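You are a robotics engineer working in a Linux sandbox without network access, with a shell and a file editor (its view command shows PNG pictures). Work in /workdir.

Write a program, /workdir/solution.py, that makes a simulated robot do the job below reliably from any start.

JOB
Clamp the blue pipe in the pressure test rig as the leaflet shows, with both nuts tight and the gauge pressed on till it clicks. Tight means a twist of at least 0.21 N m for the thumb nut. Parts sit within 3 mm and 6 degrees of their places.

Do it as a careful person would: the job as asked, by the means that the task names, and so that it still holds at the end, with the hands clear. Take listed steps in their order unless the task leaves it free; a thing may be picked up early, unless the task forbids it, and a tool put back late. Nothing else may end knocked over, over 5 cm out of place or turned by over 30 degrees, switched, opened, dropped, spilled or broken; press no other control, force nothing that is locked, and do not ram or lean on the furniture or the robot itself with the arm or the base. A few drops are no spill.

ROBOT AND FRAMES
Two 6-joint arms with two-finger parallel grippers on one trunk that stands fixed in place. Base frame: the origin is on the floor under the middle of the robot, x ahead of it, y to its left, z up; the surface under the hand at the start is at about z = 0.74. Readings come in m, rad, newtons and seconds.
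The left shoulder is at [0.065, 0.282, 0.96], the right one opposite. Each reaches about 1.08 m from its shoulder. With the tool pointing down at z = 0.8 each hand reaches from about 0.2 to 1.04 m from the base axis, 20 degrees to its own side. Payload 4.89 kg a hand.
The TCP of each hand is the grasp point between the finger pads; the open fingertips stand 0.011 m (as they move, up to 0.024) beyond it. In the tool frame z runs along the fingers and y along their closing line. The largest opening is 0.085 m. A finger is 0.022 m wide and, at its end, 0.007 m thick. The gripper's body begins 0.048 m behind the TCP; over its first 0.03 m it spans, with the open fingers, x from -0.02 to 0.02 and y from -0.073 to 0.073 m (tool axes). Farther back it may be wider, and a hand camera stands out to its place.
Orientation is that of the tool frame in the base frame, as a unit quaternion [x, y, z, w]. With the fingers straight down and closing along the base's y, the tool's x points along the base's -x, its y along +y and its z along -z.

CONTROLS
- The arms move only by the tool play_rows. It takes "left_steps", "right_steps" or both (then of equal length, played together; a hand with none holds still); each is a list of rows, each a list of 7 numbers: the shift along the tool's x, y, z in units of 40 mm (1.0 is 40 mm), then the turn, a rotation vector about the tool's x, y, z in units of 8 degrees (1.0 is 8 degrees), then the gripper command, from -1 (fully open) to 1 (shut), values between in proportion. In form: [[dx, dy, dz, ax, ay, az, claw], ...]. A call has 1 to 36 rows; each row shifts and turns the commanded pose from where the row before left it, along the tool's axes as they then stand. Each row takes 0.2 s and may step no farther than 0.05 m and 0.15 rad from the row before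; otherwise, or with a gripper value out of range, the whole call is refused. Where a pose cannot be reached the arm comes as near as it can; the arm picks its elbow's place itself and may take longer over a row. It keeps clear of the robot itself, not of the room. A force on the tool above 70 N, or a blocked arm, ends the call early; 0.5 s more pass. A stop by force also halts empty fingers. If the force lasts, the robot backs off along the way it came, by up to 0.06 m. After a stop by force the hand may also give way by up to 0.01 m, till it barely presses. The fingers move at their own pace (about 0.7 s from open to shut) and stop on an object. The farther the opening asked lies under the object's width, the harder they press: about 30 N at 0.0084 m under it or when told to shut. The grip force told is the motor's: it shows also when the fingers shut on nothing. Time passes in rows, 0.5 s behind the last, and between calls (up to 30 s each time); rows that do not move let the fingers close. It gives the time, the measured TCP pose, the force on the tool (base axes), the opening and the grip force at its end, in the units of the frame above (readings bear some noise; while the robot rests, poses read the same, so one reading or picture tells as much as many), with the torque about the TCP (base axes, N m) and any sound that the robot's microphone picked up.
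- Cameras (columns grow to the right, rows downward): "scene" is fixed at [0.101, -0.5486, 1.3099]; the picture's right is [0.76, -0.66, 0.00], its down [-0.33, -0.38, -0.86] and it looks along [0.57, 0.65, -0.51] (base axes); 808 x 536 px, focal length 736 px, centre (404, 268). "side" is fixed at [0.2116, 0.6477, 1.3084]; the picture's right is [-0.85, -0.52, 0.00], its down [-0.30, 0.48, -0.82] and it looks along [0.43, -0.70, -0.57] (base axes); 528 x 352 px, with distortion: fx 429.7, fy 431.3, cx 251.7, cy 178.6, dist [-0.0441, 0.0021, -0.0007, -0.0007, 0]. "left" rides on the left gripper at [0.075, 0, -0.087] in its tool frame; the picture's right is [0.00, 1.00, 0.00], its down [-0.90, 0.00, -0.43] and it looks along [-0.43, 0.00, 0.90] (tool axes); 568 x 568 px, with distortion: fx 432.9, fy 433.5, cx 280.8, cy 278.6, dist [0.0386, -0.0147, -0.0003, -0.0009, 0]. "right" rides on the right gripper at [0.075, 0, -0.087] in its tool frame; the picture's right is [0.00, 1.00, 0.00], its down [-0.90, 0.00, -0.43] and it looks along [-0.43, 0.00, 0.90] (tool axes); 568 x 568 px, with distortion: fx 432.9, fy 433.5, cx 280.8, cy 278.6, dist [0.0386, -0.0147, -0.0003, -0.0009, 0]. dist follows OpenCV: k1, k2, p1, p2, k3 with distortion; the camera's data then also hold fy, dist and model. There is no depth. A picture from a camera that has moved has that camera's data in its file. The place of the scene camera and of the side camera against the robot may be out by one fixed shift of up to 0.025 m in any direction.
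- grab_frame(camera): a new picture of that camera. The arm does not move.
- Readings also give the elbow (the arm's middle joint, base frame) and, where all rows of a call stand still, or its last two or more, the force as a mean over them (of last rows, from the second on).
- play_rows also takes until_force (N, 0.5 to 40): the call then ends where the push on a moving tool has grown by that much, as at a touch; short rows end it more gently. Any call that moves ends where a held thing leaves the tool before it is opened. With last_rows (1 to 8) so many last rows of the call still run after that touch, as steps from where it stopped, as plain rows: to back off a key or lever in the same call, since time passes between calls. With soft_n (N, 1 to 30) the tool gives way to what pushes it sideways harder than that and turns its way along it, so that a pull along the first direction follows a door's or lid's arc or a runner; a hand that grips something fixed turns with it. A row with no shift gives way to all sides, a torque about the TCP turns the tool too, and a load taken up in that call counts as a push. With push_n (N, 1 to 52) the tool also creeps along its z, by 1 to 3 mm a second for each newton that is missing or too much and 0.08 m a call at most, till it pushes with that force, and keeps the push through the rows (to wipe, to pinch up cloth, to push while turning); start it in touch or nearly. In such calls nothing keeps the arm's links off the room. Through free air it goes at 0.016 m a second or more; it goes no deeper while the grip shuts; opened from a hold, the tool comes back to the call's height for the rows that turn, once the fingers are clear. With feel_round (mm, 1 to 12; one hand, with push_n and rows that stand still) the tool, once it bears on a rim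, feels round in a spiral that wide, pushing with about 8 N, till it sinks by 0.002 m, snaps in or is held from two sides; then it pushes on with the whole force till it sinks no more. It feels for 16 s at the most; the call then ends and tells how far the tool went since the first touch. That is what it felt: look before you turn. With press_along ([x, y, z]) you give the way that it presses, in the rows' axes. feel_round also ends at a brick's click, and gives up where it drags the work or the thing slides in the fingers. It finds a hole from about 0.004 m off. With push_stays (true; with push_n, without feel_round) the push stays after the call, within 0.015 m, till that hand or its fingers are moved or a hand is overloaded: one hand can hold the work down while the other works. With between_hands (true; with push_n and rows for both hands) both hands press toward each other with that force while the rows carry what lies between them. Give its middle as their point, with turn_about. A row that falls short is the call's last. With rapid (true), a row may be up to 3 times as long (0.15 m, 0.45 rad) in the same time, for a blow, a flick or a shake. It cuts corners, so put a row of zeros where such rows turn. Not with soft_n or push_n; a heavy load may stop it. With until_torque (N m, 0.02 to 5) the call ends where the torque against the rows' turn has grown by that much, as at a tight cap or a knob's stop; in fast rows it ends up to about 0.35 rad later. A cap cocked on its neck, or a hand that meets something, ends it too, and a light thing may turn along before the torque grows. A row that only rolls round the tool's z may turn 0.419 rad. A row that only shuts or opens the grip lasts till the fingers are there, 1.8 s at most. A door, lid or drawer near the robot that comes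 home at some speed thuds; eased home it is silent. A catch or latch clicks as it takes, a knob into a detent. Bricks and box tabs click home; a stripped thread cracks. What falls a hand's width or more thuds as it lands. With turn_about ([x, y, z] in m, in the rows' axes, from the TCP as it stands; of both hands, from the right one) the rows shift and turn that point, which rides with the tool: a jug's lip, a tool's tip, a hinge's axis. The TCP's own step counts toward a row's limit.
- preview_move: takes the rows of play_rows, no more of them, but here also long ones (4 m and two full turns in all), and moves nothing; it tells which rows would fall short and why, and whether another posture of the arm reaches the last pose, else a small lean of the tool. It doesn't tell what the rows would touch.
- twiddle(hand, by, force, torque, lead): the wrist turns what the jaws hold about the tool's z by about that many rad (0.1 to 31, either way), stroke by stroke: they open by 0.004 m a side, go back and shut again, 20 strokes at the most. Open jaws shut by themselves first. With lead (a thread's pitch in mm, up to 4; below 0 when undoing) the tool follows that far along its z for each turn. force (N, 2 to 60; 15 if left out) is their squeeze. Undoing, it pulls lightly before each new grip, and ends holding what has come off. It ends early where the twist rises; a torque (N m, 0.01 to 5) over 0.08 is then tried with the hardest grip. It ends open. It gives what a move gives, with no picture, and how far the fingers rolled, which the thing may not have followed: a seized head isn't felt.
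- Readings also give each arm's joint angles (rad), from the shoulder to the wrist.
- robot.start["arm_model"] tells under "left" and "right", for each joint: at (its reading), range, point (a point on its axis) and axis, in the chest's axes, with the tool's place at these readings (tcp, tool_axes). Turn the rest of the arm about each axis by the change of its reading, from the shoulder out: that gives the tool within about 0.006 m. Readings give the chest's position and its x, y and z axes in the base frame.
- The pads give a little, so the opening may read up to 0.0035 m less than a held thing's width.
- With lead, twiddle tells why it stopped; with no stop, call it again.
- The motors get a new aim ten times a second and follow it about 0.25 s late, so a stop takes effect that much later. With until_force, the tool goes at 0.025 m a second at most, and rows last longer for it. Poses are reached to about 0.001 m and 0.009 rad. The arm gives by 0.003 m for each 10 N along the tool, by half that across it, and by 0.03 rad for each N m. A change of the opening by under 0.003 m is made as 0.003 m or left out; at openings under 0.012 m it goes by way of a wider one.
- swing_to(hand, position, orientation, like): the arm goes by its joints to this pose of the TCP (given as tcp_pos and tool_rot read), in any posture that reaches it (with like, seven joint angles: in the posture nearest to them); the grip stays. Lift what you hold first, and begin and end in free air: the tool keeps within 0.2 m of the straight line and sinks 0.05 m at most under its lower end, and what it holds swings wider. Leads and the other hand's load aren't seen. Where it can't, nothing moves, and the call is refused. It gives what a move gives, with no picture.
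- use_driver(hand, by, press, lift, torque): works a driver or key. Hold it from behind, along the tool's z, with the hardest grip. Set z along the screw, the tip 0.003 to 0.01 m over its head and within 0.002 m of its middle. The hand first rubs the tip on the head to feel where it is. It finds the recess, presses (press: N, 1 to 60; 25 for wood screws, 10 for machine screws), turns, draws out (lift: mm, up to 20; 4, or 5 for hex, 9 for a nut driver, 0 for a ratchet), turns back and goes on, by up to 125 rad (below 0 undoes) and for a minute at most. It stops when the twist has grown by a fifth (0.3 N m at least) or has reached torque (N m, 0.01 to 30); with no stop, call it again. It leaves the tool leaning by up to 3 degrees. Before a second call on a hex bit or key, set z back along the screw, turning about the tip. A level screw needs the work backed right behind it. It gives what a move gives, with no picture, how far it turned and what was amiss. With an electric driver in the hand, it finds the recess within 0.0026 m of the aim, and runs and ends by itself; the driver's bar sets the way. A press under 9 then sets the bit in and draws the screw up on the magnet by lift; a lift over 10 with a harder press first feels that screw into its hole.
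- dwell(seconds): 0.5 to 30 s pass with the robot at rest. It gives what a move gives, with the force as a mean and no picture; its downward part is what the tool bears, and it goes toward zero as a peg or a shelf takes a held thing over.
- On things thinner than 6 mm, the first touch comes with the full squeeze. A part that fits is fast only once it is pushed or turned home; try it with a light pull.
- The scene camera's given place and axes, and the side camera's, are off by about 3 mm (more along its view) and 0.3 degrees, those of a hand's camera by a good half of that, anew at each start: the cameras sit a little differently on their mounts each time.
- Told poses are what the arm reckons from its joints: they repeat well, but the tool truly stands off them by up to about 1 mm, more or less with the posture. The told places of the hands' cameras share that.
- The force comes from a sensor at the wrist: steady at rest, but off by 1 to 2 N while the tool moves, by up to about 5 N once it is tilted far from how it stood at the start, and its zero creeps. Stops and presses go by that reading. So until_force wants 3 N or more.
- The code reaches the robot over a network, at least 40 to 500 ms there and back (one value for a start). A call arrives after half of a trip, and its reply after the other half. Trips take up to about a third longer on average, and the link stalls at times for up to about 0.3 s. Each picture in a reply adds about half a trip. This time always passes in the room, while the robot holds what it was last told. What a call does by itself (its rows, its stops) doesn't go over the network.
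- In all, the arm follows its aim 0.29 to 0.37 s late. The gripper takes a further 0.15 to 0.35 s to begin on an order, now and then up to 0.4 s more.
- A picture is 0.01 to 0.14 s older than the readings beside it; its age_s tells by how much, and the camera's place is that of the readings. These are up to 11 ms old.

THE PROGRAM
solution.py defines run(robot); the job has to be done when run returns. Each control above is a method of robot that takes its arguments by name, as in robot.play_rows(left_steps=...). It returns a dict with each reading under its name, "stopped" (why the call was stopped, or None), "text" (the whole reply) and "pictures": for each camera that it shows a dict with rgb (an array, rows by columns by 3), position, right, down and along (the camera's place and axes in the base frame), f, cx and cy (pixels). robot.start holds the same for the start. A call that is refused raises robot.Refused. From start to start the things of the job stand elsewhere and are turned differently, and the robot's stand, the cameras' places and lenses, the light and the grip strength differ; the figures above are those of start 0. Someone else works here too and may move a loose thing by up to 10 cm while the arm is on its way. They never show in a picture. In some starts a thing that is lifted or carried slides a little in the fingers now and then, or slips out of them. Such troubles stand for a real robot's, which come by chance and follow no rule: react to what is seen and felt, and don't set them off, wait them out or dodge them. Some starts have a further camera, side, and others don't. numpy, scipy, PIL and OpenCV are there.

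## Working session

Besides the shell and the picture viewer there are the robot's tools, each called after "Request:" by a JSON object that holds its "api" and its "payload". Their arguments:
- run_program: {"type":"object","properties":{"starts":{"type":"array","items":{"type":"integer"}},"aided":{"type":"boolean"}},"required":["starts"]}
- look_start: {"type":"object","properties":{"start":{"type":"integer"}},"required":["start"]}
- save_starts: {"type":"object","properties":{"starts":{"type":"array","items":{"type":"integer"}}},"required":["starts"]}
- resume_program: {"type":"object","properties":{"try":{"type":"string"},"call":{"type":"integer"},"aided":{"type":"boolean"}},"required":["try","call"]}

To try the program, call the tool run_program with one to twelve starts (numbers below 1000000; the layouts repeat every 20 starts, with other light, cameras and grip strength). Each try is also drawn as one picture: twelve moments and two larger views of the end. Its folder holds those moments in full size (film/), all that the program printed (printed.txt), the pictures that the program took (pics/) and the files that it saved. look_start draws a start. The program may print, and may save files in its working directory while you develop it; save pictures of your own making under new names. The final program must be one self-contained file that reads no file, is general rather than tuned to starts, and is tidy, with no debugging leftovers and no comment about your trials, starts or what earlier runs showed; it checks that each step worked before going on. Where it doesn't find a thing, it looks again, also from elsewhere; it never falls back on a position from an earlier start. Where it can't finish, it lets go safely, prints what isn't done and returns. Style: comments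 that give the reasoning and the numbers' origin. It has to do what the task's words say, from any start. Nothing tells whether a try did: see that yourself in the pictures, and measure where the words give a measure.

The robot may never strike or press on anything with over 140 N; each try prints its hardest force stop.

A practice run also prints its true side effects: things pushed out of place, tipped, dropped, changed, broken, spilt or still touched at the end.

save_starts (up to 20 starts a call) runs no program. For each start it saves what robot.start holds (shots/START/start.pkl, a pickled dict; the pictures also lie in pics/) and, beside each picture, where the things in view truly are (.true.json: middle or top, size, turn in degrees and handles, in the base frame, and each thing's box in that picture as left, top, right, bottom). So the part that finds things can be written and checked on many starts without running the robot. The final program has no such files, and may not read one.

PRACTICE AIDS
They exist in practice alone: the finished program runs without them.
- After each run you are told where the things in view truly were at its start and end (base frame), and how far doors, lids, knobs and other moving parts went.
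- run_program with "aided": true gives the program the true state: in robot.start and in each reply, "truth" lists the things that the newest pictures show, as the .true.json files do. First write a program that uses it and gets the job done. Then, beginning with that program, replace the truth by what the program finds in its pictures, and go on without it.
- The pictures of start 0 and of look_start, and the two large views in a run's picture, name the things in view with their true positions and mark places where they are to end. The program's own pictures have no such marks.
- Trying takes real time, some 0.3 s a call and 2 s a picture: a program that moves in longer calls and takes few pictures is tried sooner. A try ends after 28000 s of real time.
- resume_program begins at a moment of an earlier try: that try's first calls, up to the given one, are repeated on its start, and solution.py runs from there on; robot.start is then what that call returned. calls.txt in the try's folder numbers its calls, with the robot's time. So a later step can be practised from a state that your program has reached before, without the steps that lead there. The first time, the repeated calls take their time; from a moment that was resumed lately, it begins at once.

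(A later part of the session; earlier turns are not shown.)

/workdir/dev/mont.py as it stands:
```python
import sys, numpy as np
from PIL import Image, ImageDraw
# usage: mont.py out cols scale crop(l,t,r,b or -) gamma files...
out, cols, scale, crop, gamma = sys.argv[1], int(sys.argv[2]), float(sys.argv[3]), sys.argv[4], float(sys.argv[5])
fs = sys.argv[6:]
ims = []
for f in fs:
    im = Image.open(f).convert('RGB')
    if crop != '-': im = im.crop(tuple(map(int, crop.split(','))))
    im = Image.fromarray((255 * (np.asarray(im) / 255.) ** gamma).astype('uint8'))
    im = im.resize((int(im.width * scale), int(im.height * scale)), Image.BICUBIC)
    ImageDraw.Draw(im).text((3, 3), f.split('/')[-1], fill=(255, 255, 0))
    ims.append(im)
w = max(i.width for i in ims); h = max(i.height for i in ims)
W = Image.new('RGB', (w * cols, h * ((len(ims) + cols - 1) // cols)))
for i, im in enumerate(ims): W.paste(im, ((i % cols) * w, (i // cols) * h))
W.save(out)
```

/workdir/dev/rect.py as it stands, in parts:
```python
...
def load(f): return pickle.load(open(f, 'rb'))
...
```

```bash
cd /workdir && df -h . | tail -1; free -g | head -2; ls runs/012_start5/pics | head -8; cat runs/012_start5/pics/$(ls runs/012_start5/pics | grep json | head -1); echo; head -16 runs/012_start5/calls.txt; python3 - <<'E'
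import pickle, numpy as np
for s in range(20):
    d=pickle.load(open(f'shots/{s}/start.pkl','rb'))
    print(s,d['left_tcp_pos'],d['right_tcp_pos'],d['left_tool_rot'],d['right_tool_rot'],list(d['pictures']))
print(d['arm_model']['left'])
print({k:v for k,v in d['pictures']['left'].items() if k!='rgb'})
E
python3 dev/mont.py tmp/a.png 4 0.62 - 0.8 runs/004_start4/{base_top,base_30,ring_0,pipe_0,plug_0,bar_0,nut_0,gauge_0}.png runs/010_start4/{plug_near,bar_near,nut_near}.png runs/011_start4/g_near.png
```

```text
/dev/vda        252G  1.8G   80G   3% /
               total        used        free      shared  buff/cache   available
Mem:               3           0           3           0           0           3
000_left.json
000_left.png
000_right.json
000_right.png
000_scene.json
000_scene.png
000_side.json
000_side.png
{"position": [0.455, 0.2731, 1.1262], "right": [-0.0002, 1.0, 0.0007], "down": [0.9026, -0.0002, 0.4305], "along": [0.4305, 0.0007, -0.9026], "f": 432.9, "cx": 280.8, "cy": 278.6, "fy": 433.5, "dist": [0.0386, -0.0147, -0.0003, -0.0009, 0], "model": "radial", "age_s": 0.094}
1 2.8 s play_rows
2 3.0 s preview_move
3 6.9 s play_rows
4 9.3 s play_rows
5 11.3 s play_rows
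6 13.5 s play_rows
7 15.3 s play_rows
8 20.0 s play_rows
9 22.5 s play_rows
10 22.7 s grab_frame
11 26.8 s play_rows
12 27.1 s grab_frame
13 27.4 s grab_frame
14 28.9 s play_rows
15 29.1 s grab_frame
16 30.6 s play_rows
0 [0.6977, 0.3089, 1.0039] [0.6284, -0.2853, 0.9907] [0.0, 1.0, 0.0, 0.0] [0.001, 1.0, -0.001, 0.0] ['scene', 'right', 'left', 'side']
1 [0.5886, 0.1728, 1.0869] [0.5595, -0.2745, 1.0139] [-0.001, 1.0, 0.0, 0.0] [0.0, 1.0, 0.0, 0.0] ['scene', 'right', 'left', 'side']
2 [0.5895, 0.1488, 1.0667] [0.6432, -0.3394, 1.0335] [-0.001, 1.0, 0.0, 0.0] [0.0, 1.0, 0.0, 0.0] ['scene', 'right', 'left', 'side']
3 [0.5322, 0.1758, 1.0778] [0.5396, -0.3619, 1.0619] [0.0, 1.0, 0.0, -0.001] [0.0, 1.0, 0.0, 0.0] ['scene', 'right', 'left', 'side']
4 [0.5299, 0.1836, 1.0863] [0.5337, -0.3459, 1.0338] [0.0, 1.0, 0.0, 0.0] [0.0, 1.0, 0.0, 0.0] ['scene', 'right', 'left', 'side']
5 [0.5308, 0.2728, 1.0392] [0.5525, -0.0928, 1.075] [0.0, 1.0, 0.0, 0.0] [0.0, 1.0, 0.001, 0.0] ['scene', 'right', 'left', 'side']
6 [0.56, -0.006, 1.06] [0.5849, -0.5335, 0.9955] [0.0, 1.0, 0.0, 0.0] [0.0, 1.0, 0.0, 0.0] ['scene', 'right', 'left', 'side']
7 [0.6131, 0.2895, 1.0484] [0.5436, -0.1362, 1.0985] [0.0, 1.0, 0.0, 0.0] [0.0, 1.0, 0.0, 0.0] ['scene', 'right', 'left', 'side']
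8 [0.5322, 0.176, 1.0709] [0.5699, -0.2261, 1.0426] [0.0, 1.0, 0.0, 0.001] [0.0, 1.0, 0.0, 0.0] ['scene', 'right', 'left', 'side']
9 [0.5544, 0.0821, 1.0126] [0.5557, -0.3685, 1.0723] [0.0, 1.0, 0.0, 0.0] [-0.001, 1.0, -0.001, 0.0] ['scene', 'right', 'left', 'side']
10 [0.6539, 0.181, 1.0219] [0.526, -0.3336, 1.0106] [0.0, 1.0, 0.0, -0.001] [0.0, 1.0, 0.0, 0.0] ['scene', 'right', 'left', 'side']
11 [0.5355, 0.166, 1.0831] [0.7134, -0.2859, 0.9926] [0.0, 1.0, 0.0, 0.0] [0.0, 1.0, 0.0, 0.001] ['scene', 'right', 'left', 'side']
12 [0.5873, 0.2197, 1.0924] [0.6352, -0.4417, 1.0485] [0.0, 1.0, 0.001, -0.001] [0.0, 1.0, 0.0, -0.001] ['scene', 'right', 'left', 'side']
13 [0.5288, 0.1856, 0.9973] [0.6346, -0.2963, 1.0174] [0.0, 1.0, 0.0, 0.0] [0.0, 1.0, 0.0, 0.0] ['scene', 'right', 'left', 'side']
14 [0.5732, 0.4081, 1.0312] [0.5547, -0.0795, 1.0694] [0.0, 1.0, 0.0, 0.0] [0.0, 1.0, 0.0, 0.0] ['scene', 'right', 'left', 'side']
15 [0.5426, 0.1404, 1.0708] [0.5217, -0.3491, 1.0285] [0.0, 1.0, 0.0, 0.0] [0.0, 1.0, 0.0, -0.001] ['scene', 'right', 'left', 'side']
16 [0.521, 0.2071, 1.0958] [0.5638, -0.2721, 1.0755] [0.0, 1.0, 0.0, 0.0] [0.0, 1.0, 0.0, 0.0] ['scene', 'right', 'left', 'side']
17 [0.6278, 0.1948, 1.0294] [0.5506, -0.2796, 1.0153] [0.0, 1.0, 0.0, 0.0] [0.0, 1.0, 0.0, 0.0] ['scene', 'right', 'left', 'side']
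18 [0.5585, 0.4032, 1.0654] [0.5569, -0.061, 1.091] [0.0, 1.0, 0.0, 0.0] [0.0, 1.0, 0.0, 0.0] ['scene', 'right', 'left', 'side']
19 [0.675, 0.4329, 1.0568] [0.5459, -0.127, 1.0091] [-0.001, 1.0, -0.002, 0.001] [0.0, 1.0, 0.0, 0.0] ['scene', 'right', 'left', 'side']
{'at': [-0.24173, 0.27262, 0.0, 1.47934, 1.75231, 1.56783, -0.24068], 'range': [[-2.96706, 2.96706], [-1.65806, 1.95477], [0.0, 0.0], [0.03491, 2.86234], [-1.15192, 4.76475], [-2.96706, 2.96706], [-3.05433, 3.05433]], 'point': [[0.06, 0.42, 0.0], [0.093, 0.286, 0.0], [0.093, 0.286, 0.0], [0.1728, 0.4406, 0.4093], [0.5471, 0.5329, 0.3387], [0.5776, 0.4096, 0.3387], [0.6748, 0.4333, 0.2387]], 'axis': [[0.0, 0.0, -1.0], [-0.2394, 0.9709, 0.0], [0.0, 0.0, 0.0], [-0.2394, 0.9709, 0.0], [0.2394, -0.9709, 0.0], [0.9709, 0.2394, 0.0004], [-0.0011, 0.0027, 1.0]], 'slides': [False, False, False, False, False, False, False], 'tcp': [0.6749, 0.4329, 0.0967], 'tool_axes': [[-1.0, -0.0011, -0.0011], [-0.0011, 1.0, -0.0027], [0.0011, -0.0027, -1.0]]}
{'position': array([0.6002, 0.4332, 1.1433]), 'right': array([-0.0025,  1.    , -0.0025]), 'down': array([0.9028, 0.0033, 0.43  ]), 'along': array([ 0.43  , -0.0013, -0.9028]), 'f': 432.9, 'cx': 280.8, 'cy': 278.6, 'fy': 433.5, 'dist': array([ 0.0386, -0.0147, -0.0003, -0.0009,  0.    ]), 'model': 'radial', 'age_s': 0.04}
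```

View /workdir/tmp/a.png

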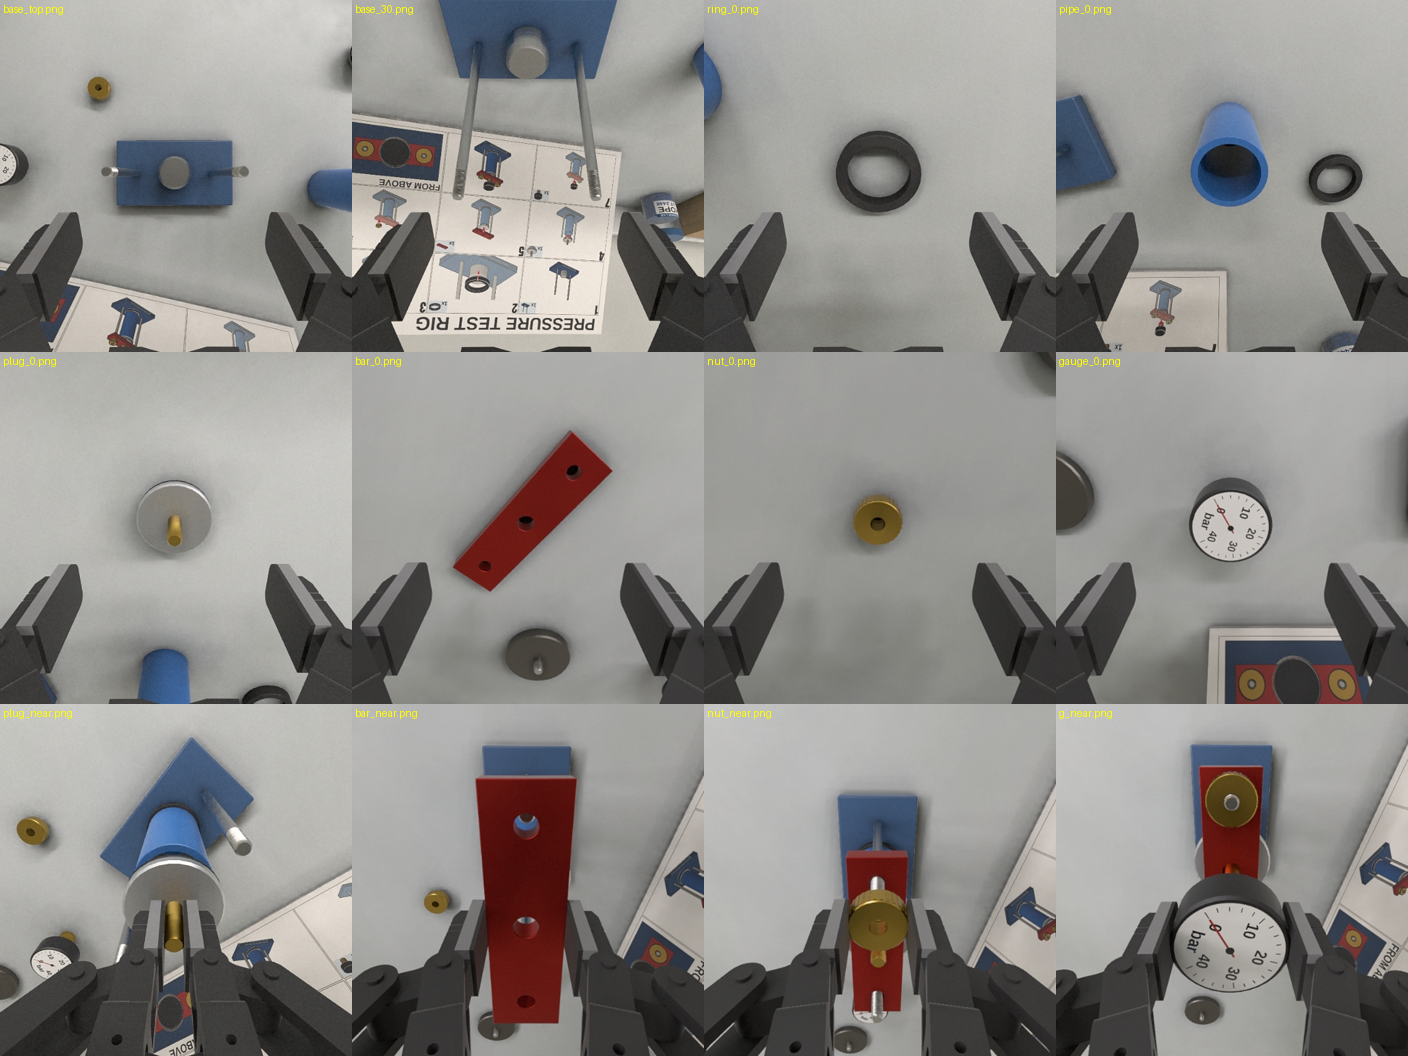

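```bash
mkdir -p /workdir/src && cd /workdir/src && cat > a_geometry.py <<'E'
import cv2
import numpy as np
from scipy.spatial.transform import Rotation

MM = 0.001
TABLE = 0.74


def pose(at=(0, 0, 0), yaw=0.0, pitch=0.0):
    """A 4 x 4 pose: pitched about its y, then turned about the vertical."""
    out = np.eye(4)
    out[:3, :3] = Rotation.from_euler("ZY", [yaw, pitch]).as_matrix()
    out[:3, 3] = at
    return out


def shifted(frame, by):
    """The pose moved along the base's axes."""
    return pose(by) @ frame


def at_height(frame, z):
    return shifted(frame, (0, 0, z - frame[2, 3]))


def carry(frame, points):
    """Points given in a frame, as seen from outside it."""
    return points @ frame[:3, :3].T + frame[:3, 3]


def yaw_of(frame):
    """Heading of a frame, read from its y axis, which pitching leaves level."""
    return np.arctan2(-frame[0, 1], frame[1, 1])


def wrap(angle, period=2 * np.pi):
    return (angle + period / 2) % period - period / 2


def apart(a, b):
    """Level distance between two poses."""
    return np.hypot(*(a[:2, 3] - b[:2, 3]))


E
cat > b_models_min.py <<'E'
SIZE = dict(ring=(27, 10), pipe=(25, 110), plug=(27, 52), nut=(14, 15), gauge=(25, 50), holder=(30, 22), jar=(33, 95))


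class Thing:
    def __init__(self, kind, frame):
        self.kind, self.frame = kind, frame

    @property
    def height(self):
        return dict(bar=12, base=180, leaflet=265, box=75).get(self.kind) * MM if self.kind not in SIZE else SIZE[self.kind][1] * MM

    def points(self):
        a = np.linspace(0, 2 * np.pi, 24, endpoint=False)
        def disc(r, z, x=0): return np.c_[x + r * np.cos(a), r * np.sin(a), z + 0 * a]
        def slab(x, y, z): return np.array([[i, j, z] for i in np.linspace(-x, x, 15) for j in np.linspace(-y, y, 9)])
        if self.kind in SIZE: p = disc(*SIZE[self.kind])
        elif self.kind == 'bar': p = slab(64, 18, 12)
        elif self.kind == 'box': p = slab(85, 55, 75)
        elif self.kind == 'base': p = np.vstack([slab(75, 42, 18), disc(19.5, 46)] + [disc(4, z, x) for x in (-47, 47) for z in (60, 100, 140, 180)])
        else: p = np.array([[i, -96 + 160 * s, 265 * s] for i in np.linspace(-210, 210, 30) for s in np.linspace(0, 1, 20)])
        return carry(self.frame, p * MM)


E
cat > d_hand.py <<'E'
# The hand's frame here is the tool frame stood upright: z up the fingers, x away from the camera.
UPRIGHT = np.diag([-1.0, 1.0, -1.0])
WIDEST = 0.085


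def fingertip(opening):
    """How far the fingertips stand beyond the TCP; they swing on 57 mm links."""
    return 0.0246 - 0.057 * (1 - np.sqrt(1 - ((opening / 2 - 0.0055) / 0.057) ** 2))


def clearance(frame, opening, points):
    """Least distance between the hand, coming down along its fingers, and these points."""
    half = opening / 2 / MM
    tip = -fingertip(opening) / MM
    x, y, z = carry(np.linalg.inv(frame), points).T / MM
    gaps = []
    for back, front, side, under in [(-11, 11, half + 8, tip), (-14, 14, half + 15, tip + 22),
                                     (-20, 20, half + 24, 20), (-20, 20, 63 + half / 4, 40),
                                     (28, 53, 16, 83), (-98, -62, 13, 82), (-62, -30, 6, 95)]:
        level = np.hypot(np.maximum(0, np.maximum(back - x, x - front)), np.maximum(0, abs(y) - side))
        gaps.append(np.hypot(level, np.maximum(0, under - z)))
    for radius, under in [(38, 85), (65, 195)]:
        gaps.append(np.hypot(np.maximum(0, np.hypot(x, y) - radius), np.maximum(0, under - z)))
    return np.min(gaps) * MM


class Hand:
    """One arm, driven in poses of the base frame."""

    def __init__(self, robot, side):
        self.robot, self.side = robot, side
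        self.sign = 1 if side == "left" else -1
        model = robot.start["arm_model"][side]
        self.shoulder = np.array(robot.start["chest position"]) + model["point"][0]
        self.reply = robot.start
        self.aim = self.measured()
        self.opening = min(WIDEST, self.read("grip_width"))
        self.sounds = []

    def read(self, name):
        return self.reply[f"{self.side}_{name}"]

    def measured(self):
        frame = pose(self.read("tcp_pos"))
        frame[:3, :3] = Rotation.from_quat(self.read("tool_rot")).as_matrix() @ UPRIGHT
        return frame

    def _wrist(self, frame):
        """The wrist's centre, 0.242 m up the tool, from the shoulder."""
        return frame[:3, 3] + 0.242 * frame[:3, 2] - self.shoulder

    def spare_reach(self, frame):
        """By the arm's model: 0.817 m of upper arm and forearm, then steps of 0.133 m aside and 0.1 m on."""
        x, y, z = self._wrist(frame)
        return 0.817 - np.hypot(np.sqrt(max(x * x + y * y - 0.133 ** 2, 0)) - 0.1, z)

    def heading(self, at):
        """Direction of the arm's plane when the hand is at this place: the wrist's neutral roll."""
        x, y = at[:2] - self.shoulder[:2]
        return np.arctan2(y, x) + self.sign * np.arcsin(min(1, 0.133 / np.hypot(x, y)))

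    def roll(self, frame):
        """How far the wrist is rolled from neutral; its joint ends at 3.05 rad either way."""
        return wrap(yaw_of(frame) - self.heading(frame[:3, 3]))

    def within_reach(self, frame, spare=0.012):
        """The pose, drawn towards the shoulder as far as the arm needs."""
        while self.spare_reach(frame) < spare:
            inward = -self._wrist(frame) * (1, 1, 0)
            frame = shifted(frame, 0.004 * inward / np.linalg.norm(inward))
        return frame

    def path(self, goal, step):
        """Poses from the aim to the goal; the roll goes round by neutral, never by the joint's end."""
        ends = (self.aim, goal)
        yaws = [self.heading(end[:3, 3]) + self.roll(end) for end in ends]
        first, last = (Rotation.from_matrix((pose(yaw=-yaw) @ end)[:3, :3]) for yaw, end in zip(yaws, ends))
        lean = (first.inv() * last).as_rotvec()
        way = goal[:3, 3] - self.aim[:3, 3]
        turn = abs(yaws[1] - yaws[0]) + np.linalg.norm(lean)
        count = max(1, int(np.ceil(max(np.linalg.norm(way) / step, turn / 0.14))))
        poses = []
        for share in np.linspace(0, 1, count + 1):
            frame = pose(self.aim[:3, 3] + share * way, yaws[0] + share * (yaws[1] - yaws[0]))
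            frame[:3, :3] = frame[:3, :3] @ (first * Rotation.from_rotvec(share * lean)).as_matrix()
            poses.append(frame)
        return poses

    def _play(self, rows, **options):
        claw = float(np.clip(1 - 2 * self.opening / WIDEST, -1, 1))
        rows = [[float(value) for value in row] + [claw] for row in rows]
        self.take(self.robot.play_rows(**{f"{self.side}_steps": rows}, **options))

    def take(self, reply):
        self.reply = reply
        self.sounds += [line for line in reply["text"].split("\n") if line.startswith("heard")]
        LOG(self)

    def move(self, goal, step=0.04, rest=0, **options):
        """Go straight to a pose, `step` m a row, with `rest` still rows after. Tells whether it got there."""
        poses = self.path(goal, step)
        rows = []
        for before, after in zip(poses, poses[1:]):
            change = np.linalg.inv(before) @ after
            turn = Rotation.from_matrix(change[:3, :3]).as_rotvec(degrees=True)
            rows.append([*(UPRIGHT @ change[:3, 3] / 0.04), *(UPRIGHT @ turn / 8)])
        rows += [[0] * 6] * rest
        for first in range(0, len(rows), 36):
            self._play(rows[first:first + 36], **options)
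            if self.reply["stopped"] or "out of reach" in self.reply["text"]:
                self._note_stop(poses)
                return False
        self.aim = self.measured() if "push_n" in options else goal
        return True

    def _note_stop(self, poses):
        """After a touch the robot's aim stays on the line, as far as the tool got; else it is where the tool is."""
        now = self.measured()
        start, way = poses[0][:3, 3], poses[-1][:3, 3] - poses[0][:3, 3]
        if "on the row's line" in self.reply["text"] and np.allclose(poses[0][:3, :3], poses[-1][:3, :3], atol=0.002):
            now = shifted(poses[0], way * ((now[:3, 3] - start) @ way) / (way @ way))
        self.aim = now

    def settle(self, goal):
        """Reach a pose in free air closely: joint friction leaves up to 1 mm, which a second move takes out."""
        self.move(goal, step=0.02)
        for _ in range(3):
            error = np.linalg.inv(goal) @ self.measured()
            if np.hypot(*error[:2, 3]) < 0.4 * MM and abs(error[2, 3]) < MM and \
                    Rotation.from_matrix(error[:3, :3]).magnitude() < 0.005:
                break
            self.aim = self.measured()
            self.move(goal)

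    def grip(self, opening):
        self.opening = opening
        self._play([[0] * 6])
        return self.read("grip_width")

    def force(self):
        """The force on the tool, as a mean over three still rows."""
        self._play([[0] * 6] * 3)
        return np.array(self.read("mean force"))

    def twiddle(self, **options):
        self.take(self.robot.twiddle(hand=self.side, **options))
        self.aim, self.opening = self.measured(), self.read("grip_width")
        return self.reply

    def picture(self, tag=''):
        self.take(self.robot.grab_frame(camera=self.side))
        SAVE(self, tag)
        return self.reply["pictures"][self.side]


E
cat > z_debug.py <<'E'
import pickle, sys, time
SNAPS = []
JOB = [None]
def LOG(hand):
    r = hand.reply; h = hand.side
    if h + '_tcp_pos' not in r or r.get('pictures'): return
    m = hand.measured()
    extra = [l[:150] for l in r['text'].split('\n') if not l.startswith(('t:', 'left_', 'right_', 'chest', 'left joints', 'right joints'))]
    f = sys._getframe(1); names = []
    while f and len(names) < 3:
        if f.f_code.co_name not in ('take', '_play'): names.append(f.f_code.co_name)
        f = f.f_back
    print(f"      {r['t']:6.1f} {h[0]} {'<'.join(names)} {m[:3,3].round(4)} yaw {np.degrees(yaw_of(m)):.0f} tilt {np.degrees(np.arccos(min(1,m[2,2]))):.1f} F {r[h+'_force']} Tz {r[h+'_wrist_torque'][2]} w {r[h+'_grip_width']} {r[h+'_finger_force']}", *extra)
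def SAVE(hand, tag):
    r = hand.reply; job = JOB[0]
    n = len(SNAPS)
    d = dict(n=n, tag=tag, side=hand.side, pic=r['pictures'][hand.side], truth=r.get('truth'), frame=hand.measured(), opening=hand.opening,
             last={k: v for k, v in r.items() if k not in ('pictures', 'truth')},
             things={k: (t.kind, t.frame.copy()) for k, t in job.things.items()}, placed=list(job.placed),
             held=getattr(hand, 'held', None) and (hand.held[0], hand.held[1].copy()), mount=getattr(hand, 'mount', None))
    SNAPS.append(tag)
    pickle.dump(d, open(f's{n:03d}_{tag.replace(" ", "_")}.pkl', 'wb'))
    print(f'   picture {n} {tag}')
E
cat > e_job_truth.py <<'E'
NAMES = {'pipe test base': 'base', 'seal ring': 'ring', 'water pipe': 'pipe', 'end plug': 'plug', 'clamp bar': 'bar', 'thumb nut': 'nut',
         'pressure gauge': 'gauge', 'gauge holder': 'holder', 'leaflet': 'leaflet', 'pellet jar': 'jar', 'retain box': 'box'}
#        TCP over foot, opening to come down with, opening asked, width held, foot when seated, foot at entry, push
PARTS = dict(ring=(24.5, 75, 47, 46, 18, 46, 10), pipe=(100, 75, 0, 48.5, 28, 46, 12), plug=(53.5, 40, 0, 9.6, 124, 138, 10),
             bar=(26, 60, 0, 36, 148, 180, 8), nut=(28.5, 55, 0, 27.5, 167, 180, 5), gauge=(49, 75, 0, 49.5, 162, 176, 8))
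TOP = TABLE + 0.18
THREAD = False


class Failed(Exception):
    pass


class Job:
    def __init__(self, robot):
        self.robot = robot
        self.hands = [Hand(robot, 'left'), Hand(robot, 'right')]
        self.things = {}
        self.placed = []
        self.known = set()
        self.tilt = {}
        JOB[0] = self

    def look(self, hand, tag):
        hand.picture(tag)
        seen = []
        for t in hand.reply['truth']:
            kind = NAMES.get(t['name'])
            if not kind: continue
            frame = pose(t['centre'][:2] + [t['foot_top_z'][0]], np.radians(t['yaw']))
            name = kind
            if kind == 'nut':
                olds = [n for n in self.things if n.startswith('nut') and n not in seen]
                name = min(olds, key=lambda n: apart(self.things[n].frame, frame), default=None)
                count = sum(n.startswith('nut') for n in self.things)
                if count < 2 and (name is None or apart(self.things[name].frame, frame) > 0.02): name = f'nut {count + 1}'
                held = getattr(hand, 'held', None)
                if held and held[0].startswith('nut') and apart(hand.measured(), frame) < 0.03 and held[0] not in seen and frame[2, 3] > 0.76: name = held[0]
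            seen.append(name)
            if name in self.things and apart(self.things[name].frame, frame) > 0.002 and not (getattr(hand, 'held', None) and hand.held[0] == name):
                print('   MOVED', name, self.things[name].frame[:3, 3].round(3), '->', t['centre'], t['tilt'], t['foot_top_z'])
            self.things[name] = Thing(kind, frame); self.tilt[name] = t['tilt']
        return seen

    def obstacles(self, but):
        return np.vstack([t.points() for n, t in self.things.items() if n != but])

    def travel(self, hand, goal, hang=0.025, step=0.04):
        z = (TABLE + 0.212 if 'gauge' in self.placed else TOP) + 0.02 + hang
        if hand.aim[2, 3] < z - 0.002: hand.move(hand.within_reach(at_height(hand.aim, z)), step)
        hand.move(hand.within_reach(at_height(goal, max(z, goal[2, 3]))), step)
        if goal[2, 3] < z: hand.move(hand.within_reach(goal), step)

    def park(self, hand):
        goal = pose((0.45, hand.sign * 0.52, 1.08))
        if apart(hand.aim, goal) > 0.01: self.travel(hand, goal)

    def use(self, hand):
        self.park(self.hands[hand is self.hands[0]])

    def survey(self):
        for hand in self.hands:
            self.use(hand)
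            for x, y, z in [(0.38, 0.22, 1.10), (0.56, 0.22, 1.10), (0.72, 0.22, 1.06)]:
                self.travel(hand, pose((x, hand.sign * y, z)))
                self.look(hand, 'survey')

    def study_rig(self, hand):
        if hand.side in self.known: return
        self.known.add(hand.side)
        base = self.things['base'].frame
        for turn, z in [(-1.9, 1.0), (0, 0.97), (1.9, 1.0)]:
            self.travel(hand, pose((*base[:2, 3], z), hand.heading(base[:3, 3]) + turn))
            self.look(hand, 'rig')

    def grasp(self, hand, name):
        thing = self.things[name]
        lift, opening = PARTS[thing.kind][0] * MM, PARTS[thing.kind][1] * MM
        points = self.obstacles(name)
        at = thing.frame[:3, 3] + (0, 0, lift)
        yaws = yaw_of(thing.frame) + np.array([0, np.pi]) if thing.kind == 'bar' else hand.heading(at) + np.radians(np.arange(-150, 151, 15))
        best = (-np.inf, None)
        for yaw in yaws:
            for lean in np.radians([0, 6, 12, 18]):
                frame = shifted(pose(at, yaw, -lean), (0, 0, 0.011 * np.sin(lean)) - np.array([np.cos(yaw), np.sin(yaw), 0]) * 0.018 * np.sin(lean))
                if hand.spare_reach(frame) < 0.015 or abs(hand.roll(frame)) > 2.8: continue
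                score = min(clearance(frame, opening, points), 0.02) - 0.002 * abs(hand.roll(frame)) - 0.05 * lean
                if score > best[0]: best = (score, frame)
                break
        return best

    def seat(self, name):
        base = self.things['base'].frame
        kind = self.things[name].kind
        along = 0.047 * (1 if name == 'nut 1' else -1) if kind == 'nut' else 0
        return base @ pose((along, 0, PARTS[kind][4] * MM))

    def choose(self, name):
        def merit(hand):
            spare = hand.spare_reach(at_height(self.seat(name), 1.04 if name == 'pipe' else 1.0))
            part = hand.spare_reach(at_height(self.things[name].frame, 0.9))
            return min(spare - 0.02, part + 0.03, 0.1) + 0.02 * (hand.side in self.known)
        return max(self.hands, key=merit)

    def pick(self, hand, name):
        kind = self.things[name].kind
        lift, opening, asked, width = (v * MM for v in PARTS[kind][:4])
        for attempt in range(5):
            if self.tilt[name] > 10: raise Failed(f'{name} lies at {self.tilt[name]}')
            score, grasp = self.grasp(hand, name)
            print('  grasp', name, hand.side, round(score, 4))
            if grasp is None: raise Failed(f'{name} out of reach')
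            before = self.things[name].frame
            self.travel(hand, at_height(grasp, 0.98))
            hand.grip(opening)
            self.look(hand, f'high {name}')
            if apart(before, self.things[name].frame) > 0.006: continue
            rise = self.things[name].height - lift + 0.024 + 0.025
            hand.move(hand.within_reach(grasp @ pose((0, 0, rise))))
            self.look(hand, f'low {name}')
            if apart(before, self.things[name].frame) > 0.006: continue
            grasp = shifted(grasp, self.things[name].frame[:3, 3] - before[:3, 3])
            before = self.things[name].frame
            hand.settle(grasp @ pose((0, 0, rise - 0.012)))
            if not hand.move(grasp, step=0.005, until_force=5): continue
            self.look(hand, f'round {name}')
            if apart(before, self.things[name].frame) > 0.004: continue
            got = hand.grip(asked)
            if abs(got - width) > 0.003:
                hand.grip(opening); continue
            self.look(hand, f'shut {name}')
            part = pose(self.things[name].frame[:3, 3], yaw_of(hand.aim))
            hand.held = (name, np.linalg.inv(hand.aim) @ part)
            hand.held[1][1, 3] = 0
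            return
        raise Failed(f'cannot pick {name}')

    def check_held(self, hand, tag):
        name, held = hand.held
        self.look(hand, f'{tag} {name}')
        now = np.linalg.inv(hand.measured()) @ self.things[name].frame
        print('   HELD', name, tag, 'change', ((now[:3, 3] - held[:3, 3]) / MM).round(1), 'tilt', self.tilt[name], 'w', hand.read('grip_width'))
        if np.linalg.norm(now[:3, 3] - held[:3, 3]) > 0.03 or hand.read('grip_width') < 0.003:
            print('   DROPPED', name)
            hand.held = None
            return False
        if np.linalg.norm(now[:3, 3] - held[:3, 3]) > 0.0018:
            print('   SLID', name)
            held[[0, 2], 3] = now[[0, 2], 3]
        return True

    def lower(self, hand, goal, force):
        """Go down to a pose, giving way to side forces. Tells how far above it the hand stays."""
        zero = hand.force()
        for attempt in range(8):
            before = hand.measured()[2, 3]
            if hand.move(at_height(hand.aim, goal[2, 3] - 0.006), step=0.002, until_force=force): break
            left = hand.measured()[2, 3] - goal[2, 3]
            if left < 0.0015 or (attempt and before - hand.measured()[2, 3] < 0.0004): break
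            side = (hand.force() - zero) * (1, 1, 0)
            hand.move(shifted(hand.aim, np.clip(side * 0.2 * MM, -MM, MM)))
        return hand.measured()[2, 3] - goal[2, 3]

    def put_on(self, hand):
        name, held = hand.held
        kind = self.things[name].kind
        _, opening, _, width, seated, entry, push = PARTS[kind]
        hang = -held[2, 3]
        base = self.things['base'].frame
        turns = (0, 180) if kind == 'bar' else (40, -40, 140, -140)
        seat = self.seat(name)
        yaw = min(yaw_of(base) + np.radians(turns), key=lambda y: abs(wrap(y - hand.heading(seat[:3, 3]))))
        def tool(foot): return pose((*self.seat(name)[:2, 3], TABLE + foot * MM), yaw) @ np.linalg.inv(hand.held[1])
        hand.move(hand.within_reach(at_height(hand.aim, TOP + 0.02 + hang)), 0.025)
        if not self.check_held(hand, 'lifted'): return False
        self.travel(hand, tool(205), hang, 0.025)
        if not self.check_held(hand, 'over'): return False
        for attempt in range(3):
            hand.settle(tool(entry + 22))
            if not self.check_held(hand, 'near'): return False
            hand.settle(tool(entry + 5))
            left = self.lower(hand, tool(seated), push)
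            print('  left over the seat', name, round(left / MM, 1))
            if not self.check_held(hand, 'down'): return False
            if left < (0.012 if kind == 'ring' else 0.003): break
        else:
            hand.settle(tool(entry + 2))
            hand.move(hand.aim, rest=3, push_n=10, feel_round=3)
            left = self.lower(hand, tool(seated), push)
            print('  FELT left over the seat', name, round(left / MM, 1))
            if left > 0.004: raise Failed(f'{name} does not go on')
        hand.grip(width * MM + 0.014)
        hand.held = None
        self.placed.append(name)
        if kind == 'ring':
            self.look(hand, 'let ring')
            for other in (0, 1):
                frame = pose(seat[:3, 3], yaw if not other else 2 * yaw_of(base) - yaw)
                if abs(hand.roll(frame)) > 2.8: frame = frame @ pose(yaw=np.pi)
                if other: self.travel(hand, at_height(frame, TABLE + 0.085))
                else: hand.move(at_height(frame, TABLE + 0.085))
                hand.grip(0.044)
                hand.move(at_height(frame, TABLE + 0.028 + fingertip(0.044) - 0.004), step=0.003, until_force=10)
                print('  fingertips over the plate', round((hand.measured()[2, 3] - fingertip(0.044) - TABLE - 0.018) / MM, 1))
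                hand.move(at_height(frame, TABLE + 0.11))
                hand.grip(0.06)
                self.look(hand, 'pressed ring')
                print('  ring', [t for t in hand.reply['truth'] if t['name'] == 'seal ring'])
        if kind == 'nut' and THREAD:
            for _ in range(3): hand.twiddle(by=12, force=15, torque=0.07, lead=1.25)
        if kind == 'gauge':
            top = TABLE + 0.212 + fingertip(0.036)
            frame = pose((*seat[:2, 3], top + 0.008), yaw)
            hand.move(frame); hand.grip(0.036)
            hand.move(at_height(frame, top - 0.01), step=0.002, until_force=5)
            for _ in range(12):
                hand.move(shifted(hand.aim, (0, 0, -0.002)), rest=2)
                if hand.sounds and 'snap' in hand.sounds[-1] or hand.read('force')[2] > 36: break
            print('  sounds', hand.sounds)
        hand.move(hand.within_reach(at_height(hand.aim, max(0.97, hand.aim[2, 3] + 0.04))))
        self.look(hand, f'done {name}')
        print('  DONE', name, (self.things[name].frame[:3, 3] - self.seat(name)[:3, 3]).round(4), self.tilt[name])
        return True

    def run(self):
        self.survey()
        for name in ['ring', 'pipe', 'plug', 'bar', 'nut 1', 'nut 2', 'gauge']:
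            for attempt in range(4):
                hand = self.choose(name)
                print('STEP', name, hand.side)
                self.use(hand)
                self.study_rig(hand)
                self.pick(hand, name)
                if self.put_on(hand): break
                hand.grip(WIDEST)
                self.travel(hand, at_height(hand.aim, 1.08))
                self.look(hand, 'lost')
                self.survey()
            else:
                raise Failed(f'{name} keeps falling')
        for hand in self.hands: self.park(hand)


def run(robot):
    try:
        Job(robot).run()
        print('ALL DONE', time.process_time())
    except Failed as why:
        print('FAILED', why)


E
cat a_geometry.py b_models_min.py d_hand.py e_job_truth.py z_debug.py > ../solution.py; cd ..; python3 -c "import solution"
```

```text
(no output)
```

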